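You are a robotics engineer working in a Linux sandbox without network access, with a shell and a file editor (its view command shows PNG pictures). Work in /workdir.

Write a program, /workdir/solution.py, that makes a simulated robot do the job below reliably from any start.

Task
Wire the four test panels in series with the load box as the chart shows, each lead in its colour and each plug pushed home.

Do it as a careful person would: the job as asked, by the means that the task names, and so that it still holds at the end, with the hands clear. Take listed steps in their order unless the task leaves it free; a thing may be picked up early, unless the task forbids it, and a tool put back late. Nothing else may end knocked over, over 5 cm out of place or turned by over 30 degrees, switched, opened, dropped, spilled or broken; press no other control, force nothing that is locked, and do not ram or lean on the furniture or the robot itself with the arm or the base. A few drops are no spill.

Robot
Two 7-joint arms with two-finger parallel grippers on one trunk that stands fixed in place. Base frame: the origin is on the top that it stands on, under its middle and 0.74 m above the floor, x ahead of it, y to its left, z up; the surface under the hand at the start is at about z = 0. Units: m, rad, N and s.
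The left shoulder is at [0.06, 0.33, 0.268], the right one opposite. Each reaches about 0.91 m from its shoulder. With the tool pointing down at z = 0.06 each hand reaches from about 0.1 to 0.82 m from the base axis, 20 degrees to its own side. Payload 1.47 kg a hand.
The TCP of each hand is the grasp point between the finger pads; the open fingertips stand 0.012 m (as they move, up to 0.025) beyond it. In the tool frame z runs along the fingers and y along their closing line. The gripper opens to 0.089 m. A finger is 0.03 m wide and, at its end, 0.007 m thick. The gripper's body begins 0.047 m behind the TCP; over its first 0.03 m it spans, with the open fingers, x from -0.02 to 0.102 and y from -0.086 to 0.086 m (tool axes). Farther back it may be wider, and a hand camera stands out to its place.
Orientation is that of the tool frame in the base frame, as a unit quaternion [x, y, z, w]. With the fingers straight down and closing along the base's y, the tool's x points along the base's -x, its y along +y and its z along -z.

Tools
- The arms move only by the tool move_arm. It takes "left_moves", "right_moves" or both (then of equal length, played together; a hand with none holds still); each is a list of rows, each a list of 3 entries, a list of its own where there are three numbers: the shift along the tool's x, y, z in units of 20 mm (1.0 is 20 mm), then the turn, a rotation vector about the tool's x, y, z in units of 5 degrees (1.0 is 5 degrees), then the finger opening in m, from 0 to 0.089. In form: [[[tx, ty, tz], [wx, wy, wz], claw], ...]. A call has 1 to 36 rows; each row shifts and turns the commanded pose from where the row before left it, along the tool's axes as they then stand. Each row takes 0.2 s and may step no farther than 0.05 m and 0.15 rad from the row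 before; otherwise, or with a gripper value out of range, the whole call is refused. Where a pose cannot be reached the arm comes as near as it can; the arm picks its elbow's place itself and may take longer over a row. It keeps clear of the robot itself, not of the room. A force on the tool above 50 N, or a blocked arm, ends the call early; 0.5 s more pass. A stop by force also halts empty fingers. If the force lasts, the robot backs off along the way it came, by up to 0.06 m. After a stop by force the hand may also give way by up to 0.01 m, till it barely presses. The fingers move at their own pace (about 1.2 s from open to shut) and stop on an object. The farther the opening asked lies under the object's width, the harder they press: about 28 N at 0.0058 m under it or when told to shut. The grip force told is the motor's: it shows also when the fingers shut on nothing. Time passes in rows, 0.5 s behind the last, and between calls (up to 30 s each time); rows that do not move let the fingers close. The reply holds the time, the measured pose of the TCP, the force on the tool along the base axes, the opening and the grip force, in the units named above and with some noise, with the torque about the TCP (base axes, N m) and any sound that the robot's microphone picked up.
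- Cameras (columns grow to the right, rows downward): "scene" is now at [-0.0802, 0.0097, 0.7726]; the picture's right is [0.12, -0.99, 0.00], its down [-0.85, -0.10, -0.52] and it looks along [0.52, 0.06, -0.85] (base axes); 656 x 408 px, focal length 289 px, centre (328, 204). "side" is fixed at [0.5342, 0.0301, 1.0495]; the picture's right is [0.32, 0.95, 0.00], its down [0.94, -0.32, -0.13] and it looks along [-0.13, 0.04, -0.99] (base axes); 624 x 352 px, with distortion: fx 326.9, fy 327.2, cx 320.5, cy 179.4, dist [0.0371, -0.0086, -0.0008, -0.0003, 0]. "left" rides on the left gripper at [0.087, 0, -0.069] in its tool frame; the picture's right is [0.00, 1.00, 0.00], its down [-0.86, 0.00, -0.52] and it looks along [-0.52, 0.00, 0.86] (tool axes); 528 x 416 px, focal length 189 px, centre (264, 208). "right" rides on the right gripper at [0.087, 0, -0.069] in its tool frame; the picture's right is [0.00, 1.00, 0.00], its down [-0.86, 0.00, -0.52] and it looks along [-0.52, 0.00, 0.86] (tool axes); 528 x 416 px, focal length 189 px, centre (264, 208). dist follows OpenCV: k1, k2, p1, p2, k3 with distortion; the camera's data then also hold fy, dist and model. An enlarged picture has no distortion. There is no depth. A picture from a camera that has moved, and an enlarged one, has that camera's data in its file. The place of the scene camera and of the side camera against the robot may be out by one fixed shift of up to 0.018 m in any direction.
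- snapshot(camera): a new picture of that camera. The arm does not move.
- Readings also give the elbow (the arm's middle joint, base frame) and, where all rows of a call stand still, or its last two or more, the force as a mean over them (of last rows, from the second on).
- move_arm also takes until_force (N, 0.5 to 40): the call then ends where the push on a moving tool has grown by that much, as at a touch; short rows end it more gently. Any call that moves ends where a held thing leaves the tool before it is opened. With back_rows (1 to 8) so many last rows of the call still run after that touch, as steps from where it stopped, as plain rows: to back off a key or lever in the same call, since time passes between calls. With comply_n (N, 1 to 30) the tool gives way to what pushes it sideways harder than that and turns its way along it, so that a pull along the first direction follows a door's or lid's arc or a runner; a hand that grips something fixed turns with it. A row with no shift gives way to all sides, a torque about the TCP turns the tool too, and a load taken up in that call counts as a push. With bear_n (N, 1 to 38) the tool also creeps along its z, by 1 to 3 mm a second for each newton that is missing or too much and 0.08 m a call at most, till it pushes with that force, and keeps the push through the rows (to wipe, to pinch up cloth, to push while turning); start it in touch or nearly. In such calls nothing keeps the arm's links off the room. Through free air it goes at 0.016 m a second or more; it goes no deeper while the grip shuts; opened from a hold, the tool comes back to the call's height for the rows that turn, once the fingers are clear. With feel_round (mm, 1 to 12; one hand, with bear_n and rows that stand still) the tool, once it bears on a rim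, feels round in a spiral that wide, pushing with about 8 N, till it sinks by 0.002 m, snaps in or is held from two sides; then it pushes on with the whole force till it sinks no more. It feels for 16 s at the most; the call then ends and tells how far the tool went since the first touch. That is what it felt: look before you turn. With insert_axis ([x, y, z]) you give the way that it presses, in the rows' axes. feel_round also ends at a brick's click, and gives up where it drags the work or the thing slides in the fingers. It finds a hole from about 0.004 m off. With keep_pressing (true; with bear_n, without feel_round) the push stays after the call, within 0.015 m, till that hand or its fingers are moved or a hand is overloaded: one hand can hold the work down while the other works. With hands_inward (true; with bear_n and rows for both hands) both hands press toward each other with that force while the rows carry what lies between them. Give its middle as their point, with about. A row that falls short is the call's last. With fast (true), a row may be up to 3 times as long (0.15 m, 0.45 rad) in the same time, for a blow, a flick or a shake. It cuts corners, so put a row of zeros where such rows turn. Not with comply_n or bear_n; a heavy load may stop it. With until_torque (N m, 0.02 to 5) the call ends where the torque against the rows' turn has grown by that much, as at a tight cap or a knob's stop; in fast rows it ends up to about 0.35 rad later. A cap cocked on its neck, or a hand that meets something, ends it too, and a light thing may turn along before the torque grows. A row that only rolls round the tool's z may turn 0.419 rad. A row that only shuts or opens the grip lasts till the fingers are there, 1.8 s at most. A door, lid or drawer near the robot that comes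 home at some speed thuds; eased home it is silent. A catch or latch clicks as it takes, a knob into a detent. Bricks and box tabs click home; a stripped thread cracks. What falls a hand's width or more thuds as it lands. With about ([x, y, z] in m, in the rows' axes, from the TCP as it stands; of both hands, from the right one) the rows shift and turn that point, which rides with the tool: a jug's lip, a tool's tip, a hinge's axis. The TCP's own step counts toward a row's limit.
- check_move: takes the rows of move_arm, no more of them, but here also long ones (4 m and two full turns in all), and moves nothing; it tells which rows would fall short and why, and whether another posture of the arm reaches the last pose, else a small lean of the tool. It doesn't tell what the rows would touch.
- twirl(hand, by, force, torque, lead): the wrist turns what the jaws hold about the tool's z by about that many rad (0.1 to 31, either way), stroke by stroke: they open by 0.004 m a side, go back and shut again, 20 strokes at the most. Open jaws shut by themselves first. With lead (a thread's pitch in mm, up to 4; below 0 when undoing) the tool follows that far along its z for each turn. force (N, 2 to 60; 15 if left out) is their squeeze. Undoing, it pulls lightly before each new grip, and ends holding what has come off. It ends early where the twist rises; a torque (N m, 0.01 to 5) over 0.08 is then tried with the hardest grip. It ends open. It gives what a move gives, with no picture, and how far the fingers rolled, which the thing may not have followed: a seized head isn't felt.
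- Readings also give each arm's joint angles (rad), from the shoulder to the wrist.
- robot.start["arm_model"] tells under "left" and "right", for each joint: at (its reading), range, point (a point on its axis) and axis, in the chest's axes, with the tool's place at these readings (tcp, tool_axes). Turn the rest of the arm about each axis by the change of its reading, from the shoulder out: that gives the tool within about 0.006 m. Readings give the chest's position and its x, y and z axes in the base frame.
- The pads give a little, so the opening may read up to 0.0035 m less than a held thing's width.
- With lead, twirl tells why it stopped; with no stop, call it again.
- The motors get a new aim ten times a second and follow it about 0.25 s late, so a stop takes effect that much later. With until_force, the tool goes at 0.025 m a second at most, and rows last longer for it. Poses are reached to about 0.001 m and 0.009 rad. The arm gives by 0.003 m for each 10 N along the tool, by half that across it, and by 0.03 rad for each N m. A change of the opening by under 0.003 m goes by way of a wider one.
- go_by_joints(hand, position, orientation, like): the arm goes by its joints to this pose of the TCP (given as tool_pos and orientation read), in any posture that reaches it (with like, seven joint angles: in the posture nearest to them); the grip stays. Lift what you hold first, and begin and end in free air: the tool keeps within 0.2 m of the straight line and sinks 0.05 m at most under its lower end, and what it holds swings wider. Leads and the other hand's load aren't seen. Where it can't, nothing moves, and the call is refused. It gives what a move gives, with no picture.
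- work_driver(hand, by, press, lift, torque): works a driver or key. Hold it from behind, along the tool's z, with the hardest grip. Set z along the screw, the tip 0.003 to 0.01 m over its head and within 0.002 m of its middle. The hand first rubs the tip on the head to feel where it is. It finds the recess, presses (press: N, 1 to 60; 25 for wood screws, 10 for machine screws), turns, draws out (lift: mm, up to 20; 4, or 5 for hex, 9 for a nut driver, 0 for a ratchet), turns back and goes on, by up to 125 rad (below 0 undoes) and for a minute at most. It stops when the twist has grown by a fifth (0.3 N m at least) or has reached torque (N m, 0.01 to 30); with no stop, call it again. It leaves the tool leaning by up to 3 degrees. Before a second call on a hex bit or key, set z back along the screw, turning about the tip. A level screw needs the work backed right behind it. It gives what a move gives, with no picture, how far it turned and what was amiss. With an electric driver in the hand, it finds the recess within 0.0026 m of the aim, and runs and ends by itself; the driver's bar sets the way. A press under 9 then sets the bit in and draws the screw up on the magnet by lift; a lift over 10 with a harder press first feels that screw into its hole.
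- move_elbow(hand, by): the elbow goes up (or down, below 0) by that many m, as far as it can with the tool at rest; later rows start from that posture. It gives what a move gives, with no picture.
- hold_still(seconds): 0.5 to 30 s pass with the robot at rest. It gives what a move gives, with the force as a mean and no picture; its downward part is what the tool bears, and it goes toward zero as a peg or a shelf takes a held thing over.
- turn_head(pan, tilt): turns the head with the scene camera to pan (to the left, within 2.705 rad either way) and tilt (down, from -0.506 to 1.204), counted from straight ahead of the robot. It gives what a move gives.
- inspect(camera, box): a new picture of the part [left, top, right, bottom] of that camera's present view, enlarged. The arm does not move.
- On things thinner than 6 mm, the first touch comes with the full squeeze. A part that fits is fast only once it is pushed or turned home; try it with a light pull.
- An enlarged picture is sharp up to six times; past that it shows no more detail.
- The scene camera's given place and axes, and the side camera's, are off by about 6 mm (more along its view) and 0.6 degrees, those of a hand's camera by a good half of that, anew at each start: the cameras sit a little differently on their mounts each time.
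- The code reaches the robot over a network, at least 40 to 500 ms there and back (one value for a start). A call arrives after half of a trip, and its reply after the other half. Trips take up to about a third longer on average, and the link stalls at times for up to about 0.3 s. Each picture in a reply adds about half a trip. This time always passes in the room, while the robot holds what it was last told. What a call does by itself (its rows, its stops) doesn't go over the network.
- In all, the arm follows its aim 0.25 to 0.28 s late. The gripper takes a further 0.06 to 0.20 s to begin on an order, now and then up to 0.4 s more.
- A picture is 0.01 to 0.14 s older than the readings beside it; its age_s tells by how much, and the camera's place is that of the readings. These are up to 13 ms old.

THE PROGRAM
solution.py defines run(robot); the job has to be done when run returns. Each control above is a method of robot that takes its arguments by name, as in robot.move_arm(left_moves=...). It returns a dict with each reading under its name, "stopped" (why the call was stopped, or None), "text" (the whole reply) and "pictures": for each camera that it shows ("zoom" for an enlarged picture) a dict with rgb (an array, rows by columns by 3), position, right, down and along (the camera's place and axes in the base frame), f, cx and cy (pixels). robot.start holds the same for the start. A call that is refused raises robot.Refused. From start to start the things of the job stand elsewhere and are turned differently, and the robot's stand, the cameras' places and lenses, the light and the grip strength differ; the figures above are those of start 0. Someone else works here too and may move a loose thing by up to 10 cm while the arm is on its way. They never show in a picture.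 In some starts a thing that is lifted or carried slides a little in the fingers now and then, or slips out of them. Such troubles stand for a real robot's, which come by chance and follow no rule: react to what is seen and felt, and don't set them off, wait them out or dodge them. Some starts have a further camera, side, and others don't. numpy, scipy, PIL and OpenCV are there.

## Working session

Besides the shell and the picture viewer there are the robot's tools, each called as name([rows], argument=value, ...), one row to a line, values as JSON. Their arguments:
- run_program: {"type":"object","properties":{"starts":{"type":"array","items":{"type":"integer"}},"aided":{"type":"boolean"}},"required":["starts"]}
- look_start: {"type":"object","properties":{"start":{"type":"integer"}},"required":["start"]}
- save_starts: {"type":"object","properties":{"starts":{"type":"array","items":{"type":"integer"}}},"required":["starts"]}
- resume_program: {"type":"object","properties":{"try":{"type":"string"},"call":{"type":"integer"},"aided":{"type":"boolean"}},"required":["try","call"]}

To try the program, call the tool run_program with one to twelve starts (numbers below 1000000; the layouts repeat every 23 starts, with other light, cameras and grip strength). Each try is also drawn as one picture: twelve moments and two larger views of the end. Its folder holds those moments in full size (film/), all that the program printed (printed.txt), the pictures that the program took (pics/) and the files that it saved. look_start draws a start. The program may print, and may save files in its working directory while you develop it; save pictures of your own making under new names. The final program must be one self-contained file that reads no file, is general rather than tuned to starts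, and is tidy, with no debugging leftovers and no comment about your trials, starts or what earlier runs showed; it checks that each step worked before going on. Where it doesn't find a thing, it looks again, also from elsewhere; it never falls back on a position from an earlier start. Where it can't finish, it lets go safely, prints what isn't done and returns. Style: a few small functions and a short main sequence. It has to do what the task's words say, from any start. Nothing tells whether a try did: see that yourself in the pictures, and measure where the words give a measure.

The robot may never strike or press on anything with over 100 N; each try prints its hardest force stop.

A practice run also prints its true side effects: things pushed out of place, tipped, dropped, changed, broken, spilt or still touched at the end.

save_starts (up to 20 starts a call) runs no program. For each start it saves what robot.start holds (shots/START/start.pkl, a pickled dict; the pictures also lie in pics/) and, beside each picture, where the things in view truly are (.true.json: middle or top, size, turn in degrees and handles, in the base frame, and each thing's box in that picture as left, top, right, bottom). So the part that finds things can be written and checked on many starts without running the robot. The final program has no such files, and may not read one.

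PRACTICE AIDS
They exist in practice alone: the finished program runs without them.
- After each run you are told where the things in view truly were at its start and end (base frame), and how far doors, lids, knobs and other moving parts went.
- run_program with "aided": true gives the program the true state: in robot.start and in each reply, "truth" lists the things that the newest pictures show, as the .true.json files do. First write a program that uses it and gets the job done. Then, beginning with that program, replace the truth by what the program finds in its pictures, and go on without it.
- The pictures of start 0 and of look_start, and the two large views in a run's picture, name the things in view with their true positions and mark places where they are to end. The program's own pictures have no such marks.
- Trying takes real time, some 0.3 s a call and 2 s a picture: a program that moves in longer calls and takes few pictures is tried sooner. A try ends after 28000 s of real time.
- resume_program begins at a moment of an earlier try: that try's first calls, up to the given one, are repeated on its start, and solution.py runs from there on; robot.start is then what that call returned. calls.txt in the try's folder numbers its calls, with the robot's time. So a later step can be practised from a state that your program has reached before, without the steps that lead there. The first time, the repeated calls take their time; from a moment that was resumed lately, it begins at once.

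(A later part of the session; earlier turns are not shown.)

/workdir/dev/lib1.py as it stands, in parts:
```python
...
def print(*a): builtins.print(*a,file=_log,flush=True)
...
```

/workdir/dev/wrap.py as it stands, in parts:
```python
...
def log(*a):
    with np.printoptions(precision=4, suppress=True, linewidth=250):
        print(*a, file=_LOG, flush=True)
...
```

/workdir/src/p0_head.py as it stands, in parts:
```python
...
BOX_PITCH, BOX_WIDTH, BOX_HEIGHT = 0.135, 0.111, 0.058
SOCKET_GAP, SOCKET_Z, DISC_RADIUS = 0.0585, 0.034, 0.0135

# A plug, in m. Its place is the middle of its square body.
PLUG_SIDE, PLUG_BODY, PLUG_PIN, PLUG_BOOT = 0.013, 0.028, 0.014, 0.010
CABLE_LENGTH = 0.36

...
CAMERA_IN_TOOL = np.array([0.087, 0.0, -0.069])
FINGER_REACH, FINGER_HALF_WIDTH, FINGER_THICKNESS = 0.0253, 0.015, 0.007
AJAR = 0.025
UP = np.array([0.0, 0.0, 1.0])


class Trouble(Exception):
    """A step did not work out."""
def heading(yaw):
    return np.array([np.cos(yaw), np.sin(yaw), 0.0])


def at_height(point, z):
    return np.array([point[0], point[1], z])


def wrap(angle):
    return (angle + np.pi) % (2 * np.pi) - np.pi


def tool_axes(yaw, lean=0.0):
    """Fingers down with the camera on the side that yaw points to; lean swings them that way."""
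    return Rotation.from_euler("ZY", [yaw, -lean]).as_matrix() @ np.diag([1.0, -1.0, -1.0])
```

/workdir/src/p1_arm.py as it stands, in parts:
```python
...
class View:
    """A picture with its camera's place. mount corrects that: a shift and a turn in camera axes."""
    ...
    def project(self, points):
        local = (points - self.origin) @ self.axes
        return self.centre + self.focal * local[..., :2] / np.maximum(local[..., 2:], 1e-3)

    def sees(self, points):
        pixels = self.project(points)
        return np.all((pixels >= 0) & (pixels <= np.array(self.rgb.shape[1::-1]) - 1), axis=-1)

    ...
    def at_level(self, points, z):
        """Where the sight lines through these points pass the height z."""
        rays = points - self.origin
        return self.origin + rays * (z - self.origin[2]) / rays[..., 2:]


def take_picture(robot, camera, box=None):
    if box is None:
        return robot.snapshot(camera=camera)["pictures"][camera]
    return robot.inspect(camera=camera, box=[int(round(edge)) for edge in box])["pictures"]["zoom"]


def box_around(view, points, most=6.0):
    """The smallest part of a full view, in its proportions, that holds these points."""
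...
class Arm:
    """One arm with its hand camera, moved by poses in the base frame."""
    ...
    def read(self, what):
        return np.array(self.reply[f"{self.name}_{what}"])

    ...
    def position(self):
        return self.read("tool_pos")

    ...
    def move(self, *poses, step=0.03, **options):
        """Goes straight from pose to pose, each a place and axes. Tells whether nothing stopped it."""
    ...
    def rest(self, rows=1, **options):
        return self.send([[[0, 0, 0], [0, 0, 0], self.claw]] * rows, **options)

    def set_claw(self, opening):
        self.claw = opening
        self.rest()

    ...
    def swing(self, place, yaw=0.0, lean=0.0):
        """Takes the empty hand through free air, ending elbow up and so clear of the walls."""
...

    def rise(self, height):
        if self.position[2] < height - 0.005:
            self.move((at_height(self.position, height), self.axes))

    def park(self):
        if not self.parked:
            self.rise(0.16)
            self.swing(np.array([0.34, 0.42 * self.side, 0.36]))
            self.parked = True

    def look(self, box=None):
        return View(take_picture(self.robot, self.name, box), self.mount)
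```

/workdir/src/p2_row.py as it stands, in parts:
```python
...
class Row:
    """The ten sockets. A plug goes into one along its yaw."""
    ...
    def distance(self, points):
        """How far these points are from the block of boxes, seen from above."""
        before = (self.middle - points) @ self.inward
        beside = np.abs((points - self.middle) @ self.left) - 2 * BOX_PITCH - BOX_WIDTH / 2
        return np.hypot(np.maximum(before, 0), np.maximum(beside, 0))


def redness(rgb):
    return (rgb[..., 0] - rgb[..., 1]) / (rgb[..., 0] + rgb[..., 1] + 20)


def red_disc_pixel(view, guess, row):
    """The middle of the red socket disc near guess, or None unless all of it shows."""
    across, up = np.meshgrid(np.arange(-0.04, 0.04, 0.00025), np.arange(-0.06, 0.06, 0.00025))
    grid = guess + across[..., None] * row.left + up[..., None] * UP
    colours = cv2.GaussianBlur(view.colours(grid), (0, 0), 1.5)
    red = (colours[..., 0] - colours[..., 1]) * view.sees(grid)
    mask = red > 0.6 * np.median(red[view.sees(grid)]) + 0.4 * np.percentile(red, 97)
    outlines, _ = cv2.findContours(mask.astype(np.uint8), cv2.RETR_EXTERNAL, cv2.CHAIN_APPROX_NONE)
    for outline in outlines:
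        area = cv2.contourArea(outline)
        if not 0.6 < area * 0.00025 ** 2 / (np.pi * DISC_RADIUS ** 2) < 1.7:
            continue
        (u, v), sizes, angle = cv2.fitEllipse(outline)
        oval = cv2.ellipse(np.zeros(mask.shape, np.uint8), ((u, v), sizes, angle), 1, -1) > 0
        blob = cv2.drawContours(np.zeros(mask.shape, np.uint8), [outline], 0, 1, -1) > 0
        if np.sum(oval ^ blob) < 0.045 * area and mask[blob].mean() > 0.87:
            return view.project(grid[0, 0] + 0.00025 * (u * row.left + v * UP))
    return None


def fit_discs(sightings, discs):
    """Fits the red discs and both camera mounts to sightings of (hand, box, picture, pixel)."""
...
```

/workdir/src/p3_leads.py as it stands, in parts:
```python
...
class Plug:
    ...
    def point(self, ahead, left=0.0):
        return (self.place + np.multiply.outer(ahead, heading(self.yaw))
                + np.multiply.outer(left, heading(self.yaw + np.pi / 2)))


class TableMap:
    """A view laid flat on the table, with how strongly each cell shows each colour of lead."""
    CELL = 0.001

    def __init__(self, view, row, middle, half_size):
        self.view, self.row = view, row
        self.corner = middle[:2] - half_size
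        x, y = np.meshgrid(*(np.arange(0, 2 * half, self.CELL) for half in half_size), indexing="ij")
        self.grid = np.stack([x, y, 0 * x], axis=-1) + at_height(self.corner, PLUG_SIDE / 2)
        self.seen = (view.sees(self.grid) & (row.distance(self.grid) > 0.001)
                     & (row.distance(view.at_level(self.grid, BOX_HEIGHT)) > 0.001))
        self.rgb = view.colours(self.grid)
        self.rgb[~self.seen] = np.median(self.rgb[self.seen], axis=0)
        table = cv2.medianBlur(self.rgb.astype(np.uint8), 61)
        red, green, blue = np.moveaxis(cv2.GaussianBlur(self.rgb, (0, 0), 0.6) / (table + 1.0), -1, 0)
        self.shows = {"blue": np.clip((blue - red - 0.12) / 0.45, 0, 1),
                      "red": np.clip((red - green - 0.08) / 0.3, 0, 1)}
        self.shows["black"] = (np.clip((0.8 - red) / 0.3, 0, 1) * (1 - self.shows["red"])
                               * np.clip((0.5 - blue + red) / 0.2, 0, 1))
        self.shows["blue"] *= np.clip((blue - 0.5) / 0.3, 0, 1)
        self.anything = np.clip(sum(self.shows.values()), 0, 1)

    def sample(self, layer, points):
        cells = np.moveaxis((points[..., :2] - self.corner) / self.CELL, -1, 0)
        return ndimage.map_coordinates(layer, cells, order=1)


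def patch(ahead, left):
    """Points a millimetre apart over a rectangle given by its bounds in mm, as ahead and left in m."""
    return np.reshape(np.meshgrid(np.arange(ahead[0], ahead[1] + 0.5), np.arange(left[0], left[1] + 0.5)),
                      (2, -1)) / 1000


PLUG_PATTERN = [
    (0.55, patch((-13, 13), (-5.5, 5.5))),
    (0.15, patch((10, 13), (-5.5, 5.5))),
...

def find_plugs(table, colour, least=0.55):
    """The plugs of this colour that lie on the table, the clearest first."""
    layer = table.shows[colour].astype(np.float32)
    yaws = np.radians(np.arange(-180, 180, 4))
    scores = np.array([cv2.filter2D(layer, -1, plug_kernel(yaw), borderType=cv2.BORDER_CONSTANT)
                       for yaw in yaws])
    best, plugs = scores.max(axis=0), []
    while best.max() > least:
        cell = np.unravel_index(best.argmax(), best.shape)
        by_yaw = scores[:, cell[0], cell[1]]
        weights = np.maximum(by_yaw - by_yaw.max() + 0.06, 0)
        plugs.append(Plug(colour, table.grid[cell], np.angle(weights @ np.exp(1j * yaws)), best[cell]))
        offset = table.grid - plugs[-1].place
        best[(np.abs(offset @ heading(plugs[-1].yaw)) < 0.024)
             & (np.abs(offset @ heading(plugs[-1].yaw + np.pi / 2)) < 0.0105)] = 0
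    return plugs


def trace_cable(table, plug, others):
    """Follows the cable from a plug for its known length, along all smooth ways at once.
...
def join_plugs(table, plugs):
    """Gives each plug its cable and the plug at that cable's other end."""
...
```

View /workdir/tmp/a.png

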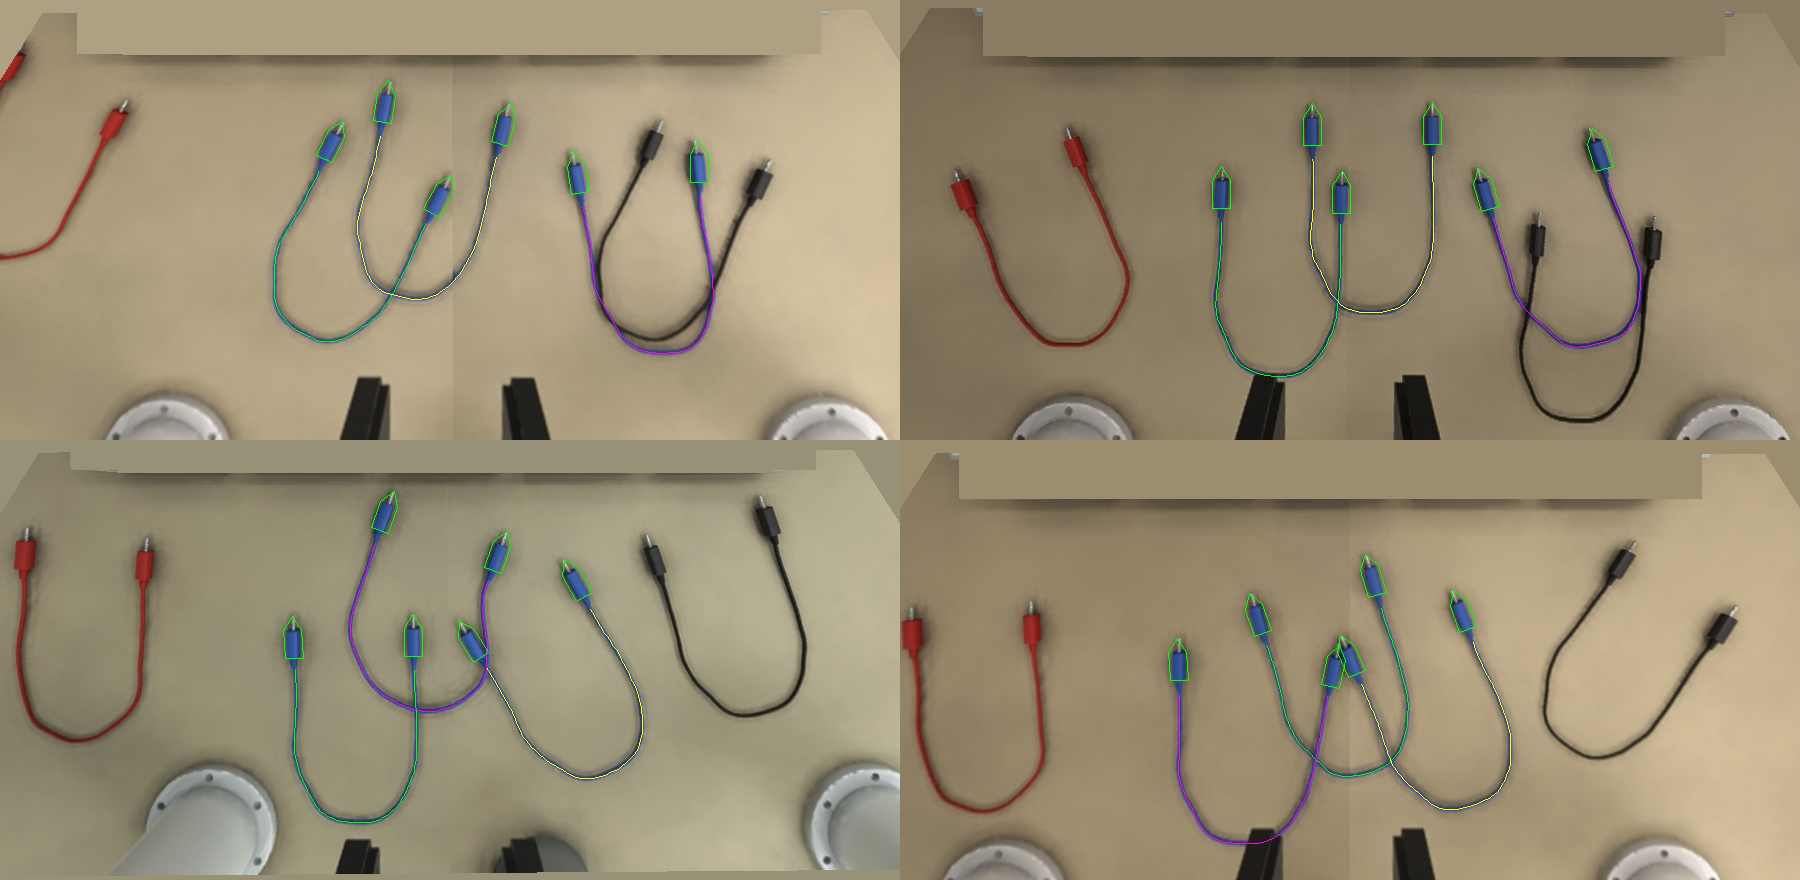

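```bash
cd /workdir; python3 - <<'E'
s=open('src/p0_head.py').read()
s=s.replace("CABLE_LENGTH = 0.36","CABLE_LENGTH = 0.385")
s=s.replace("AJAR = 0.025\n","""AJAR = 0.025
GRIP_BEHIND = 0.005
HOVER_Z, CARRY_Z = 0.15, 0.082
""")
s=s.replace("# A plug, in m.",'''WIRES = [("blue", 1, 2), ("blue", 7, 8), ("blue", 3, 6), ("red", 0, 4), ("black", 5, 9)]

# A plug, in m.''')
open('src/p0_head.py','w').write(s)

s=open('src/p3_leads.py').read()
a=s.index("        self.rgb[~self.seen]"); b=s.index("    def sample")
s=s[:a]+'''        usual = np.median(self.rgb[self.seen & (row.distance(self.grid) < 0.2)], axis=0)
        self.rgb[~self.seen] = usual
        ground = cv2.medianBlur(self.rgb.astype(np.uint8), 61) + 1.0
        foreign = ground[..., 2] / ground[..., 0] > 1.17 * usual[2] / usual[0]
        self.off_table = ndimage.maximum_filter(foreign, 17).astype(float)
        self.seen &= self.off_table == 0
        red, green, blue = np.moveaxis(cv2.GaussianBlur(self.rgb, (0, 0), 0.6) / ground, -1, 0)
        self.shows = {"blue": ramp(blue - red, 0.12, 0.55) * ramp(blue, 0.5, 0.8) * self.seen,
                      "red": ramp(red - green, 0.08, 0.38) * self.seen,
                      "black": ramp(red, 0.68, 0.46) * ramp(blue - red, 0.5, 0.3) * ramp(red - green, 0.2, 0.08)
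                      * self.seen}
        self.anything = np.clip(sum(self.shows.values()), 0, 1)

'''+s[b:]
s=s.replace('''class TableMap:''','''def ramp(values, none, full):
    return np.clip((values - none) / (full - none), 0, 1)


class TableMap:''')
s=s.replace("    (0.55, patch((-13, 13), (-5.5, 5.5))),","    (1.00, patch((-13, 13), (-5.5, 5.5))),")
s=s.replace("least=0.55","least=1.0")
s=s.replace('''        return ndimage.map_coordinates(layer, cells, order=1)
''','''        return ndimage.map_coordinates(layer, cells, order=1)

    def clutter(self, plug, own_cable):
        """The cells that show something other than this plug and this stretch of its cable."""
        taken = self.anything > 0.5
        points = self.grid[taken]
        body = cKDTree(plug.point(np.linspace(-0.02, 0.01, 16))[:, :2]).query(points[:, :2])[0]
        line = np.vstack([plug.point(np.linspace(0.01, 0.028, 10)), own_cable])
        taken[taken] = (body > 0.0105) & (cKDTree(line[:, :2]).query(points[:, :2])[0] > 0.0045)
        return taken
''')
open('src/p3_leads.py','w').write(s)

s=open('src/p1_arm.py').read()
s=s.replace('''    def rise(self''','''    def reaches(self, place, yaw):
        """Whether the hand gets there, low and fingers down, without its wrist winding up."""
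        x, y = (place - self.shoulder)[:2]
        return 0.225 < np.hypot(x, y) < 0.785 and abs(yaw - np.arctan2(y, x)) < 2.85

    def settle(self, place, axes):
        for _ in range(3):
            if np.linalg.norm(place - self.position) > 0.0009:
                self.move((self.position + 0.8 * (place - self.position), axes))

    def rise(self''')
s=s.replace('''    def look(self, box=None):
        return View(take_picture(self.robot, self.name, box), self.mount)
''','''    def look(self, box=None):
        return View(take_picture(self.robot, self.name, box), self.mount)

    def look_at(self, points):
        """An enlarged view that holds these points."""
        start, axes = self.robot.start["pictures"][self.name], self.axes
        full = dict(start, position=self.position + axes @ CAMERA_IN_TOOL, right=axes[:, 1],
                    down=axes @ [-0.856, 0, -0.517], along=axes @ [-0.517, 0, 0.856])
        return self.look(box_around(View(full, self.mount), points))
''')
open('src/p1_arm.py','w').write(s)

s=open('src/p2_row.py').read()
s=s.replace('''def red_disc_pixel(''','''def spot_row(robot):
    """Finds the boxes roughly with the head camera, by their red discs and red plus signs."""
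    x, y = np.meshgrid(np.arange(0.3, 0.7, 0.004), np.arange(-0.3, 0.3, 0.004))
    middle = np.stack([x, y, np.full_like(x, SOCKET_Z)], axis=-1)
    for pan, tilt in ((0.0, 0.75), (0.3, 0.9), (-0.3, 0.9)):
        robot.turn_head(pan=pan, tilt=tilt)
        bench = np.array([[0.35, 0.55, 0], [0.35, -0.55, 0], [0.7, 0, BOX_HEIGHT]])
        view = View(take_picture(robot, "scene", box_around(View(take_picture(robot, "scene")), bench)))
        red = ramp(redness(cv2.GaussianBlur(view.rgb.astype(np.float32), (0, 0), 1.0)), 0.08, 0.33)
        finds = []
        for yaw in np.radians(np.arange(-25, 26)):
            steps = np.outer(BOX_PITCH * np.arange(2, -3, -1), heading(yaw + np.pi / 2))
            marks = np.vstack([steps, steps + 0.017 * heading(yaw) + (BOX_HEIGHT - SOCKET_Z) * UP])
            score = np.mean([cv2.remap(red, view.project(middle + mark).astype(np.float32), None, cv2.INTER_LINEAR)
                             for mark in marks], axis=0)
            finds.append((score.max(), middle.reshape(-1, 3)[score.argmax()] + steps))
        score, discs = max(finds, key=lambda find: find[0])
        log('row', score, discs[2])  #D
        if score > 0.5:
            return Row(discs)
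    raise Trouble("the boxes were not found")


def red_disc_pixel(''')
s+='''def measure_row(arms, row):
    """Looks at the red discs from several sides with each hand; that also trues the hand cameras."""
    looks = [(90, 0, 0.16, 0.28, 0.28), (90, 0, 0.10, 0.17, 0.22), (0, 35, 0.11, 0.0, 0.26),
             (-90, 30, 0.12, 0.12, 0.25), (-90, 0, 0.16, -0.02, 0.28)]
    pictures = []
    for hand, arm in enumerate(arms):
        for turn, lean, before, aside, z in looks:
            yaw, lean = row.yaw + arm.side * np.radians(turn), np.radians(lean)
            eye = row.point(before, SOCKET_GAP / 2 + arm.side * aside, z)
            try:
                arm.swing(eye - tool_axes(yaw, lean) @ CAMERA_IN_TOOL, yaw, lean)
            except arm.robot.Refused:
                continue
            pictures.append((hand, arm.look().picture))
        arm.park()
    for _ in range(2):
        sightings = []
        for (hand, picture), (box, disc) in itertools.product(pictures, enumerate(row.sockets[::2])):
            view = View(picture, arms[hand].mount)
            pixel = red_disc_pixel(view, disc, row) if view.sees(disc) else None
            if pixel is not None:
                sightings.append((hand, box, picture, pixel))
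        if min(np.bincount([sighting[0] for sighting in sightings], minlength=2)) < 6:
            raise Trouble("the sockets were not seen clearly")
        discs, mounts, misfit = fit_discs(sightings, row.sockets[::2])
        log('cal', len(sightings), np.sqrt(np.mean(misfit ** 2)), np.abs(misfit).max(), discs.T.ravel(), 'MOUNT', mounts.round(5).tolist())  #D
        row = Row(discs)
        for arm, mount in zip(arms, mounts):
            arm.mount = mount
    return row


'''
open('src/p2_row.py','w').write(s)
E
cat > src/p4_hand.py <<'E'
# ---------------------------------------------------------------- handling a plug

def held_pin(arm, expected):
    """Where the tip of the held plug's pin is in tool axes, and how far the pin points upward."""
    corners = np.array([[0.0, 0.016, 0.013], [0.045, -0.016, 0.026]])
    arm.look_at(arm.position + corners @ arm.axes.T)
    log_held(arm, expected)  #D
    if not 0.0105 < arm.read("width") < 0.0145:
        raise Trouble("no plug sits between the fingers")
    return expected, 0.0


def grip_plug(arm, plug, landing):
    """Comes down at the landing, brushes in to the plug from there, grips it and lifts it."""
    axes = tool_axes(plug.yaw)
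    low = FINGER_REACH + (0.005 if landing.crowded else 0.0017)
    over = FINGER_REACH + PLUG_SIDE + 0.002

    def pose(ahead, left, z):
        return at_height(plug.point(ahead - GRIP_BEHIND, left), z), axes

    arm.move(pose(landing.ahead, landing.left, CARRY_Z - 0.01))
    arm.settle(*pose(landing.ahead, landing.left, CARRY_Z - 0.01))
    way = [pose(landing.ahead, landing.left, over), pose(landing.ahead, 0, over), pose(landing.ahead, 0, low),
           pose(0, 0, low)]
    arm.move(*way, step=0.005, until_force=5)
    if np.linalg.norm(arm.position - way[-1][0]) > 0.0035:
        raise Trouble("the fingers met something on their way to a plug")
    arm.set_claw(0.0)
    pin = arm.axes.T @ (plug.point(PLUG_BODY / 2 + PLUG_PIN) - arm.position) * [1, 0, 1]
    if not 0.0105 < arm.read("width") < 0.0145:
        raise Trouble("the fingers did not close on a plug alone")
    if landing.pin_covered:
        arm.move(pose(min(landing.ahead, 0) - 0.025, 0, low + 0.001), step=0.005, until_force=6)
    return pin


def carry(arm, *poses):
    """Lifts what the hand holds over the plugged leads and takes it along, unless its cable pulls."""
    lift = at_height(arm.position, CARRY_Z), arm.axes
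    if not arm.move(lift, *[(at_height(place, CARRY_Z), axes) for place, axes in poses], step=0.02, until_force=5):
        raise Trouble("a lead got caught while it was carried")


def lay_down(arm):
    """Lowers what the hand holds to the table, lets go of it and rises."""
    arm.move((at_height(arm.position, FINGER_REACH + 0.002), arm.axes), step=0.005, until_force=3)
    let_go(arm)


def let_go(arm):
    arm.set_claw(AJAR)
    arm.move((at_height(arm.position, max(arm.position[2], CARRY_Z)), arm.axes), step=0.01, until_force=8)
    arm.rise(HOVER_Z)


def push_home(arm, row):
    inward = (arm.axes.T @ row.inward).tolist()
    arm.rest(8, bear_n=18, insert_axis=inward)


def insert_plug(arm, row, socket, pin):
    """From just above and before a socket, sets the held plug's pin into it and pushes the plug home."""
    goal = row.sockets[socket]
    for _ in range(2):
        pin, pitch = held_pin(arm, pin)
        axes = tool_axes(row.yaw, -pitch)

        def depth():
            return (arm.position + arm.axes @ pin - goal) @ row.inward

        start = goal - 0.006 * row.inward - axes @ pin
        if not arm.move((start - 0.003 * row.inward, axes), (start, axes), step=0.005, until_force=5):
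            raise Trouble("something lies before a socket")
        arm.settle(start, axes)
        arm.move((arm.position + 0.02 * row.inward, arm.axes), step=0.0015, until_force=4)
        log('   touch depth', round(depth() * 1000, 1), (arm.position + arm.axes @ pin - goal) * 1000)  #D
        if depth() < 0.003:
            arm.rest(5, bear_n=15, feel_round=4, insert_axis=(arm.axes.T @ row.inward).tolist())
        if depth() > 0.003:
            push_home(arm, row)
        log('   final depth', round(depth() * 1000, 1), (arm.position + arm.axes @ pin - goal) * 1000)  #D
        if depth() > PLUG_PIN - 0.0025:
            return
        arm.move((start - 0.006 * row.inward, axes), step=0.005)
        arm.rise(CARRY_Z)
    raise Trouble("a plug did not go into its socket")


E
cat > src/p5_job.py <<'E'
# ---------------------------------------------------------------- the job

@dataclass
class Landing:
    """Where the fingers come down, counted from where they are to grip."""
    ahead: float = 0.0
    left: float = 0.0
    crowded: bool = False
    pin_covered: bool = False


class Bench:
    """The robot at its bench, and which sockets it has filled."""

    def __init__(self, robot):
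        self.robot = robot
        self.arms = [Arm(robot, "left"), Arm(robot, "right")]
        self.arm = self.arms[0]
        self.row = None
        self.filled = {}

    def use(self, arm):
        if arm is not self.arm:
            self.arm.park()
        self.arm = arm
        return arm

    def arm_for(self, *poses):
        """The arm that is best placed for all these poses of place and yaw, or None."""
        able = [arm for arm in self.arms if all(arm.reaches(*pose) for pose in poses)]
        return min(able, default=None, key=lambda arm: (
            max(np.linalg.norm(place - arm.shoulder) for place, _ in poses) - 0.1 * (arm is self.arm)))

    def map_table(self, aside):
        eye = self.row.point(0.05, aside, 0.55)
        arm = self.use(self.arm if abs(eye[1]) < 0.15 else self.arms[int(eye[1] < 0)])
        arm.swing(eye - tool_axes(self.row.yaw) @ CAMERA_IN_TOOL, self.row.yaw)
        halves = [arm.look([left, 52, left + 198, 208]).picture for left in (66, 264)]
        view = View(dict(halves[0], rgb=np.hstack([half["rgb"] for half in halves])), arm.mount)
        return TableMap(view, self.row, self.row.point(0.17, aside), np.array([0.22, 0.48]))

    def survey(self, colour):
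        """Looks down on the table until all plugs of this colour are found and paired by their cables."""
        sockets = [socket for wire in WIRES if wire[0] == colour for socket in wire[1:]]
        aside = 1.5 * (self.row.sockets[sockets].mean(axis=0) - self.row.middle) @ self.row.left
        surveys = []
        for shift in (0.0, 0.14, -0.14):
            table = self.map_table(aside + shift)
            seated = self.seated_plugs(table, colour)
            loose = [plug for plug in find_plugs(table, colour)
                     if all(np.linalg.norm(plug.place - other.place) > 0.012 for other in seated)]
            plugs = seated + loose[:len(sockets) - len(seated)]
            margin = join_plugs(table, plugs)
            log_survey(table, plugs, loose, margin)  #D
            surveys.append((sum(plug.mate is not None for plug in plugs) + len(plugs), table, plugs))
            if surveys[-1][0] == 2 * len(sockets):
                break
        return max(surveys, key=lambda survey: survey[0])[1:]

    def seated_plugs(self, table, colour):
        """The plugs of this colour that are still in their sockets; the others are struck off."""
        plugs = []
        for socket in [socket for socket in self.filled if self.filled[socket] == colour]:
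            middle = self.row.sockets[socket] - PLUG_BODY / 2 * self.row.inward
            plug = Plug(colour, table.view.at_level(middle, PLUG_SIDE / 2), self.row.yaw, socket=socket)
            if table.sample(table.shows[colour], plug.point(*patch((-12, 2), (-4, 4)))).mean() > 0.4:
                plugs.append(plug)
            elif table.view.sees(middle):
                del self.filled[socket]
        return plugs

    def room_for_hand(self, table, place, yaw):
        """Whether the hand, down on the table there, keeps off the boxes, the seated plugs and the wall."""
        hand = Plug("", place, yaw)
        seated = self.row.sockets[list(self.filled)] - PLUG_BODY * self.row.inward - place
        outline = hand.point(np.array([0.12, 0.12, 0.03, 0.03, -0.07, -0.07]),
                             np.array([0.03, -0.03, 0.075, -0.075, 0.04, -0.04]))
        return (self.row.distance(hand.point(*patch((-16, 16), (-47, 47)))).min() > 0.004
                and not np.any((np.abs(seated @ heading(yaw)) < 0.027)
                               & (np.abs(seated @ heading(yaw + np.pi / 2)) < 0.042))
                and not table.sample(table.off_table, outline).any())

    def landing(self, table, plug):
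        """The nearest place from which the fingers get to the plug without trapping a cable, or None."""
        clutter = table.clutter(plug, plug.cable[:25])
        bulky = ndimage.binary_opening(clutter, np.ones((7, 7))).astype(float)
        clutter = clutter.astype(float)
        ahead, left = patch((-17, 17), (-21, 21))

        def covered(layer, shift_ahead, shift_left):
            return table.sample(layer, plug.point(ahead + shift_ahead - GRIP_BEHIND, left + shift_left)).sum() > 8

        pin_covered = table.sample(clutter, plug.point(*patch((10, 32), (-12, 12)))).sum() > 12
        shifts = itertools.product(np.arange(-48, 53, 4) / 1000, np.arange(-40, 41, 5) / 1000)
        for shift in sorted(shifts, key=lambda shift: abs(shift[0]) + 2 * abs(shift[1])):
            stops = [plug.point(a - GRIP_BEHIND, b) for a, b in (shift, (shift[0], 0), (0, 0))]
            if (not covered(clutter, *shift) and not covered(bulky, shift[0], 0)
                    and all(self.room_for_hand(table, stop, plug.yaw) for stop in stops)):
                return Landing(*shift, crowded=any(shift), pin_covered=pin_covered or shift[0] < 0)
        return None

    def free_spot(self, table, plug, socket):
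        """A clear place on the table for this plug, near its socket."""
        others = cKDTree(np.vstack([table.grid[table.clutter(plug, plug.cable)], self.row.sockets])[:, :2])
        spots = [self.row.sockets[socket] - before * self.row.inward + aside * self.row.left
                 for before in np.arange(0.08, 0.2, 0.01) for aside in np.arange(-0.15, 0.15, 0.01)]

        def merit(spot):
            stretch = np.linalg.norm(spot - plug.mate.place) - 0.27 if plug.mate else 0
            return (min(others.query(spot[:2])[0], 0.045) - 0.05 * np.linalg.norm(spot - self.row.sockets[socket])
                    - max(stretch, 0))

        poses = [(self.before(socket), self.row.yaw)]
        return max((spot for spot in spots if self.arm.reaches(spot, self.row.yaw)), default=self.arm.position,
                   key=lambda spot: merit(spot) + bool(self.arm_for((spot, self.row.yaw), *poses)))

    def before(self, socket, gap=0.012):
        """Where the hand is while the pin that it holds stands so far before this socket."""
        return self.row.sockets[socket] - (gap + PLUG_PIN + PLUG_BODY / 2 + GRIP_BEHIND) * self.row.inward

    def pick(self, arm, plug):
        """Looks at a plug from close by and takes it. Gives where its pin's tip is in tool axes."""
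        self.use(arm).swing(at_height(plug.point(-GRIP_BEHIND), HOVER_Z), plug.yaw)
        view = arm.look_at(plug.point(np.array([0.075, 0.075, -0.09]), np.array([0.08, -0.08, 0.0])))
        table = TableMap(view, self.row, plug.place, np.array([0.12, 0.12]))
        near = [other for other in find_plugs(table, plug.colour, least=0.85)
                if np.linalg.norm(other.place - plug.place) < 0.009 and abs(wrap(other.yaw - plug.yaw)) < 0.4]
        if not near:
            raise Trouble(f"a {plug.colour} plug is no longer where it was seen")
        near[0].cable = trace_cable(table, near[0], [])[None][1]
        landing = self.landing(table, near[0])
        log_pick(table, near[0], landing)  #D
        if landing is None:
            raise Trouble(f"there is no room to grip a {plug.colour} plug")
        return grip_plug(arm, near[0], landing)

    def draw_out(self, table, plug, socket):
        """Takes a plug that cannot be gripped where it lies by its cable, and lays it in the clear."""
        for index in range(4, 50, 2):
            along = plug.cable[index - 3] - plug.cable[index + 3]
            grip = Plug(plug.colour, plug.cable[index], np.arctan2(along[1], along[0]))
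            clutter = table.clutter(plug, plug.cable[:index + 15]).astype(float)
            arm = self.arm_for((grip.place, grip.yaw))
            if (arm and self.room_for_hand(table, grip.place, grip.yaw)
                    and table.sample(clutter, grip.point(*patch((-19, 19), (-21, 21)))).sum() < 8):
                break
        else:
            raise Trouble(f"there is no room to grip a {plug.colour} lead")
        log('DRAW OUT', index, grip.place, grip.yaw)  #D
        axes = tool_axes(grip.yaw)
        self.use(arm).swing(at_height(grip.place, HOVER_Z), grip.yaw)
        arm.move((at_height(grip.place, CARRY_Z), axes))
        arm.move((at_height(grip.place, FINGER_REACH + 0.0005), axes), step=0.004, until_force=4)
        arm.set_claw(0.001)
        spot = self.free_spot(table, plug, socket)
        carry(arm, (spot - min(0.03 + 0.004 * index, 0.08) * self.row.inward, tool_axes(self.row.yaw)))
        lay_down(arm)

    def plug_in(self, table, plug, socket, by_cable):
        """Brings a loose plug into its socket, or else to a better place for the next attempt."""
        log('PLUG_IN', plug.colour, plug.place, round(np.degrees(plug.yaw)), '->', socket)  #D
        grip, straight = (plug.point(-GRIP_BEHIND), plug.yaw), tool_axes(self.row.yaw)
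        arm = self.arm_for(grip, (self.before(socket, -PLUG_PIN), self.row.yaw))
        if by_cable or not self.arm_for(grip) or not self.landing(table, plug):
            return self.draw_out(table, plug, socket)
        pin = self.pick(arm or self.arm_for(grip), plug)
        if arm:
            depth = np.clip(self.row.distance(arm.position) - 0.035, 0.012, 0.08)
            carry(arm, (self.before(socket, depth), straight), (self.before(socket), straight))
            try:
                insert_plug(arm, self.row, socket, pin)
                self.filled[socket] = plug.colour
                return let_go(arm)
            except Trouble as trouble:
                print(f"Laying the plug down for a new grip: {trouble}.")
                log('TROUBLE', trouble)  #D
        carry(self.arm, (self.free_spot(table, plug, socket), straight))
        lay_down(self.arm)

    def choose(self, wire, plugs, attempt):
        """The plug to move next for this wire, and its socket."""
        colour, left, right = wire
        for plug in plugs:
            if plug.socket in (left, right):
                if plug.mate is None or plug.mate.socket is not None:
                    raise Trouble(f"the free end of a {colour} lead was not found")
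                return plug.mate, left + right - plug.socket
        leads = [(plug, plug.mate) for plug in plugs
                 if plug.mate and plug.socket is None and plug.mate.socket is None
                 and plug.curl + 3 * plug.place @ self.row.left > plug.mate.curl + 3 * plug.mate.place @ self.row.left]
        if not leads:
            raise Trouble(f"no free {colour} lead was found")
        outward = self.row.sockets[[left, right]].mean(axis=0) - self.row.middle
        lead = max(leads, key=lambda lead: (lead[0].place + lead[1].place) @ self.row.left * (outward @ self.row.left))

        def bother(move):
            offset = move[0].mate.place - self.before(move[1])
            return (abs(offset @ self.row.left) < 0.04) + np.clip((np.linalg.norm(offset) - 0.2) / 0.2, 0, 0.9)

        return sorted(zip(lead, (left, right)), key=bother)[attempt // 2 % 2]

    def lay_wire(self, wire):
        failures = 0
        for _ in range(12):
            if wire[1] in self.filled and wire[2] in self.filled:
                return
            try:
                table, plugs = self.survey(wire[0])
                self.plug_in(table, *self.choose(wire, plugs, failures), by_cable=failures % 4 == 3)
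                failures = 0
            except (Trouble, self.robot.Refused) as trouble:
                print(f"Trying again: {trouble}.")
                log('TROUBLE', trouble)  #D
                failures += 1
                self.free_hand()

    def free_hand(self):
        if self.arm.claw < AJAR:
            lay_down(self.arm)
        else:
            self.arm.rise(HOVER_Z)


def run(robot):
    bench = Bench(robot)
    for arm in bench.arms:
        arm.park()
        arm.set_claw(AJAR)
    bench.row = measure_row(bench.arms, spot_row(robot))
    for wire in WIRES:
        bench.lay_wire(wire)
    bench.survey("blue")
    bench.arm.park()
    log_end(bench)  #D
E
cat >> dev/wrap.py <<'E'
def _draw(T, plugs):
    im = np.ascontiguousarray(T.rgb.astype('u1')[..., ::-1]); im[T.off_table > 0] //= 2
    px = lambda p: np.round((p[..., :2] - T.corner)[..., ::-1] / T.CELL).astype(np.int32)
    cols = [(0, 255, 0), (0, 255, 255), (255, 0, 255), (255, 255, 0), (255, 255, 255), (0, 128, 255)]; done = []; k = 0
    for p in plugs:
        cv2.polylines(im, [px(p.point(np.array([-.014, .014, .028, .014, -.014]), np.array([.009, .009, 0, -.009, -.009])))], True, (0, 255, 0))
        if p.cable is not None and p not in done:
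            cv2.polylines(im, [px(p.cable)], False, cols[k % 6]); k += 1; done.append(p.mate)
    return im[::-1, ::-1]
def _tp(): return [(t['name'][:-5], np.array(t['centre']), t['yaw'] + 90, t.get('tilt')) for t in SPY.truth or [] if 'plug' in t['name']]
def log_survey(T, plugs, loose, margin):
    cv2.imwrite(f's{SPY.n:04d}.png', _draw(T, plugs))
    log('SURVEY', SPY.n, 'margin %.1f' % margin, ' '.join(f"[{p.socket if p.socket is not None else '%.2f' % p.score} c{p.cost:.0f} L{len(p.cable)*4} {np.degrees(p.curl):.0f}]" for p in plugs), 'extra', [round(float(p.score), 2) for p in loose if p not in plugs])
def log_pick(T, p, landing):
    cv2.imwrite(f'k{SPY.n:04d}.png', _draw(T, [p])); e = ''
    if _tp():
        t = min(_tp(), key=lambda t: np.linalg.norm(t[1] - p.place)); d = (p.point(0.002) - t[1]) * 1000
        e = f"err along {d @ heading(p.yaw):.1f} left {d @ heading(p.yaw + np.pi / 2):.1f} yaw {np.degrees(wrap(p.yaw - np.radians(t[2]))):.0f} tilt {t[3]} z {t[1][2]}"
    log('PICK', SPY.n, 'score %.2f' % p.score, landing and (float(landing.ahead), float(landing.left), bool(landing.pin_covered)), e)
def log_held(arm, pin, pitch=0.0, note=''):
    e = ''
    if _tp():
        t = min(_tp(), key=lambda t: np.linalg.norm(t[1] - arm.position)); e = ('true centre', arm.axes.T @ (t[1] - arm.position) * 1000, 'yaw', t[2], 'tilt', t[3])
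    log('HELD', SPY.n, 'pin', pin * 1000, 'pitch %.1f' % np.degrees(pitch), note, *e)
def log_end(b):
    f = View(take_picture(SPY, 'scene'))
    P = take_picture(SPY, 'scene', box_around(f, np.array([b.row.point(0.25, 0.36), b.row.point(0.25, -0.36), b.row.point(-0.05, 0, 0.06)])))
    cv2.imwrite('end.png', P['rgb'][..., ::-1])
    if _tp():
        for k, s in enumerate(b.row.sockets):
            t = min(_tp(), key=lambda t: np.linalg.norm(t[1] - s)); log('END', k, t[0], ((t[1] - s) * 1000).round(1), t[2], t[3])
E
cat > dev/build.sh <<'E'
#!/bin/bash
cd /workdir
if [ "$1" = final ]; then cat src/p*.py | grep -v '#D$' > solution.py; else cat src/p*.py dev/wrap.py > solution.py; fi
python3 -m py_compile solution.py && wc -l solution.py; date
E
chmod +x dev/build.sh; dev/build.sh
```

```text
886 solution.py
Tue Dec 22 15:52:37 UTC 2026
```

run_program(starts=[1,3,5,10], aided=true)

```text
start 1: the program ran to its end; ended at 485 s after 226 calls; force stops 0; side effects: none; picture: runs/009_start1/film.png
truly, at the start (base frame, m): red lead middle [0.243, 0.34, 0.003]; red plug middle [0.33, 0.438, 0.007], turned -69.0 degrees; red plug middle [0.373, 0.326, 0.007], turned -69.0 degrees; blue lead middle [0.214, 0.124, 0.003]; blue plug middle [0.332, 0.179, 0.007], turned -92.0 degrees; blue plug middle [0.327, 0.059, 0.007], turned -91.0 degrees; blue lead middle [0.279, 0.028, 0.003]; blue plug middle [0.394, 0.089, 0.007], turned -89.0 degrees; blue plug middle [0.396, -0.031, 0.007], turned -89.0 degrees; blue lead middle [0.243, -0.18, 0.003]; blue plug middle [0.332, -0.084, 0.007], turned -73.0 degrees; blue plug middle [0.372, -0.197, 0.007], turned -70.0 degrees; black lead middle [0.169, -0.183, 0.003]; black plug middle [0.286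, -0.136, 0.007], turned -96.0 degrees; black plug middle [0.283, -0.252, 0.007], turned -95.0 degrees
truly, at the end (base frame, m): red lead middle [0.359, 0.211, 0.022]; red plug middle [0.456, 0.347, 0.034], turned -90.0 degrees; red plug middle [0.456, 0.077, 0.034], turned -90.0 degrees; blue lead middle [0.348, 0.223, 0.016]; blue plug middle [0.456, 0.289, 0.034], turned -90.0 degrees; blue plug middle [0.456, 0.212, 0.034], turned -90.0 degrees; blue lead middle [0.356, 0.069, 0.017]; blue plug middle [0.456, 0.154, 0.034], turned -90.0 degrees; blue plug middle [0.456, -0.058, 0.034], turned -90.0 degrees; blue lead middle [0.342, -0.144, 0.015]; blue plug middle [0.456, -0.116, 0.034], turned -90.0 degrees; blue plug middle [0.456, -0.193, 0.034], turned -90.0 degrees; black lead middle [0.359, -0.118, 0.021]; black plug middle [0.456, 0.019, 0.034], turned -90.0 degrees; black plug middle [0.456, -0.251, 0.034], turned -90.0 degrees; corner guard middle [0.346, -0.671, 0.015], turned -70.0 degrees

start 3: the program crashed; ended at 734 s after 365 calls; force stops 0; side effects: none; picture: runs/009_start3/film.png
truly, at the start (base frame, m): red lead middle [0.221, 0.354, 0.003]; red plug middle [0.334, 0.419, 0.007], turned -87.0 degrees; red plug middle [0.34, 0.299, 0.007], turned -87.0 degrees; blue lead middle [0.185, 0.085, 0.004]; blue plug middle [0.302, 0.152, 0.007], turned -90.0 degrees; blue plug middle [0.297, -0.003, 0.007], turned -102.0 degrees; blue lead middle [0.257, -0.018, 0.003]; blue plug middle [0.348, 0.073, 0.007], turned -74.0 degrees; blue plug middle [0.387, -0.042, 0.007], turned -74.0 degrees; blue lead middle [0.223, -0.12, 0.004]; blue plug middle [0.307, -0.019, 0.007], turned -67.0 degrees; blue plug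 middle [0.353, -0.13, 0.007], turned -67.0 degrees; black lead middle [0.273, -0.279, 0.003]; black plug middle [0.403, -0.291, 0.007], turned -123.0 degrees; black plug middle [0.338, -0.392, 0.007], turned -123.0 degrees
truly, at the end (base frame, m): red lead middle [0.36, 0.162, 0.019]; red plug middle [0.456, 0.297, 0.034], turned -90.0 degrees; red plug middle [0.456, 0.027, 0.034], turned -90.0 degrees; blue lead middle [0.185, 0.085, 0.004]; blue plug middle [0.302, 0.152, 0.007], turned -90.0 degrees; blue plug middle [0.297, -0.003, 0.007], turned -102.0 degrees; blue lead middle [0.257, -0.018, 0.003]; blue plug middle [0.348, 0.073, 0.007], turned -74.0 degrees; blue plug middle [0.387, -0.042, 0.007], turned -74.0 degrees; blue lead middle [0.223, -0.12, 0.004]; blue plug middle [0.307, -0.019, 0.007], turned -67.0 degrees; blue plug middle [0.353, -0.13, 0.007], turned -67.0 degrees; black lead middle [0.36, -0.165, 0.019]; black plug middle [0.456, -0.031, 0.034], turned -90.0 degrees; black plug middle [0.456, -0.301, 0.034], turned -90.0 degrees
oved.
Trying again: it found no way there; nothing moved.
Trying again: it found no way there; nothing moved.
Trying again: it found no way there; nothing moved.
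Trying again: it found no way there; nothing moved.
Trying again: it found no way there; nothing moved.
Trying again: it found no way there; nothing moved.
Trying again: it found no way there; nothing moved.
Trying again: it found no way there; nothing moved.
Trying again: it found no way there; nothing moved.
Trying again: it found no way there; nothing moved.
Trying again: it found no way there; nothing moved.
Trying again: it found no way there; nothing moved.
Trying again: it found no way there; nothing moved.
Trying again: it found no way there; nothing moved.
Trying again: it found no way there; nothing moved.
Trying again: it found no way there; nothing moved.
Trying again: it found no way there; nothing moved.
Trying again: it found no way there; nothing moved.
Traceback (most recent call last):
  File "solution.py", line 854, in run
    try: _run(SPY)
         ~~~~^^^^^
  File "solution.py", line 813, in run
    bench.survey("blue")
    ~~~~~~~~~~~~^^^^^^^^
  File "solution.py", line 629, in survey
    table = self.map_table(aside + shift)
  File "solution.py", line 618, in map_table
    arm.swing(eye - tool_axes(self.row.yaw) @ CAMERA_IN_TOOL, self.row.yaw)
    ~~~~~~~~~^^^^^^^^^^^^^^^^^^^^^^^^^^^^^^^^^^^^^^^^^^^^^^^^^^^^^^^^^^^^^^
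  File "solution.py", line 169, in swing
    self.reply = self.robot.go_by_joints(
                 ~~~~~~~~~~~~~~~~~~~~~~~^
  File "solution.py", line 833, in g
    try: r = f(**kw)
             ~^^^^^^
Refused: it found no way there; nothing moved

start 5: the program ran to its end; ended at 1084 s after 455 calls; force stops 0; side effects: none; picture: runs/009_start5/film.png
truly, at the start (base frame, m): red lead middle [0.358, 0.362, 0.003]; red plug middle [0.433, 0.47, 0.007], turned -62.0 degrees; red plug middle [0.489, 0.364, 0.007], turned -62.0 degrees; blue lead middle [0.15, -0.003, 0.003]; blue plug middle [0.224, 0.105, 0.007], turned -62.0 degrees; blue plug middle [0.281, -0.001, 0.007], turned -62.0 degrees; blue lead middle [0.239, -0.191, 0.003]; blue plug middle [0.277, -0.07, 0.007], turned -52.0 degrees; blue plug middle [0.38, -0.168, 0.007], turned -53.0 degrees; blue lead middle [0.234, -0.196, 0.004]; blue plug middle [0.346, -0.119, 0.007], turned -80.0 degrees; blue plug middle [0.35, -0.236, 0.007], turned -76.0 degrees; black lead middle [0.231, -0.379, 0.003]; black plug middle [0.339, -0.306, 0.007], turned -83.0 degrees; black plug middle [0.354, -0.425, 0.007], turned -83.0 degrees
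truly, at the end (base frame, m): red lead middle [0.358, 0.362, 0.003]; red plug middle [0.433, 0.47, 0.007], turned -62.0 degrees; red plug middle [0.489, 0.364, 0.007], turned -62.0 degrees; blue lead middle [0.327, 0.254, 0.024]; blue plug middle [0.406, 0.239, 0.034], turned -90.0 degrees; blue plug middle [0.406, 0.162, 0.034], turned -90.0 degrees; blue lead middle [0.282, -0.197, 0.008]; blue plug middle [0.406, -0.243, 0.034], turned 90.0 degrees; blue plug middle [0.374, -0.182, 0.007], turned 55.0 degrees; blue lead middle [0.265, -0.184, 0.01]; blue plug middle [0.405, -0.166, 0.034], turned -90.0 degrees; blue plug middle [0.349, -0.238, 0.007], turned -93.0 degrees; black lead middle [0.309, -0.165, 0.02]; black plug middle [0.406, -0.031, 0.034], turned -90.0 degrees; black plug middle [0.406, -0.301, 0.034], turned -90.0 degrees
Laying the plug down for a new grip: something lies before a socket.
Laying the plug down for a new grip: something lies before a socket.
Laying the plug down for a new grip: something lies before a socket.
Trying again: there is no room to grip a blue plug.
Trying again: there is no room to grip a blue plug.
Laying the plug down for a new grip: something lies before a socket.
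Trying again: no free blue lead was found.
Trying again: no free blue lead was found.
Trying again: no free blue lead was found.
Trying again: no free blue lead was found.
Trying again: no free blue lead was found.
Trying again: no free blue lead was found.
Trying again: no free blue lead was found.
Trying again: no free blue lead was found.
Trying again: no free blue lead was found.
Trying again: no free blue lead was found.
Trying again: no free blue lead was found.
Trying again: no free blue lead was found.
Trying again: no free red lead was found.
Trying again: no free red lead was found.
Trying again: no free red lead was found.
Trying again: no free red lead was found.
Trying again: no free red lead was found.
Trying again: no free red lead was found.
Trying again: no free red lead was found.
Trying again: no free red lead was found.
Trying again: no free red lead was found.
Trying again: no free red lead was found.
Trying again: no free red lead was found.
Trying again: no free red lead was found.

start 10: the program ran to its end; ended at 652 s after 277 calls; force stops 0; side effects: none; picture: runs/009_start10/film.png
truly, at the start (base frame, m): red lead middle [0.217, 0.466, 0.003]; red plug middle [0.338, 0.516, 0.007], turned -95.0 degrees; red plug middle [0.327, 0.396, 0.007], turned -95.0 degrees; blue lead middle [0.133, 0.186, 0.003]; blue plug middle [0.249, 0.248, 0.007], turned -89.0 degrees; blue plug middle [0.251, 0.128, 0.007], turned -89.0 degrees; blue lead middle [0.245, 0.125, 0.005]; blue plug middle [0.375, 0.156, 0.007], turned -110.0 degrees; blue plug middle [0.334, 0.044, 0.007], turned -110.0 degrees; blue lead middle [0.177, -0.041, 0.003]; blue plug middle [0.247, 0.07, 0.007], turned -60.0 degrees; blue plug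 middle [0.308, -0.034, 0.007], turned -60.0 degrees; black lead middle [0.241, -0.207, 0.003]; black plug middle [0.331, -0.113, 0.007], turned -71.0 degrees; black plug middle [0.37, -0.226, 0.007], turned -71.0 degrees
truly, at the end (base frame, m): red lead middle [0.309, 0.261, 0.021]; red plug middle [0.406, 0.397, 0.034], turned -90.0 degrees; red plug middle [0.406, 0.127, 0.034], turned -90.0 degrees; blue lead middle [0.297, 0.274, 0.016]; blue plug middle [0.406, 0.339, 0.034], turned -90.0 degrees; blue plug middle [0.406, 0.262, 0.034], turned -90.0 degrees; blue lead middle [0.308, 0.119, 0.017]; blue plug middle [0.406, 0.204, 0.034], turned -90.0 degrees; blue plug middle [0.406, -0.008, 0.034], turned -90.0 degrees; blue lead middle [0.291, -0.099, 0.016]; blue plug middle [0.406, -0.066, 0.034], turned -90.0 degrees; blue plug middle [0.406, -0.143, 0.034], turned -90.0 degrees; black lead middle [0.31, -0.067, 0.02]; black plug middle [0.406, 0.069, 0.034], turned -90.0 degrees; black plug middle [0.406, -0.201, 0.034], turned -90.0 degrees; corner guard middle [0.296, -0.621, 0.015], turned -70.0 degrees
Laying the plug down for a new grip: a plug did not go into its socket.
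```

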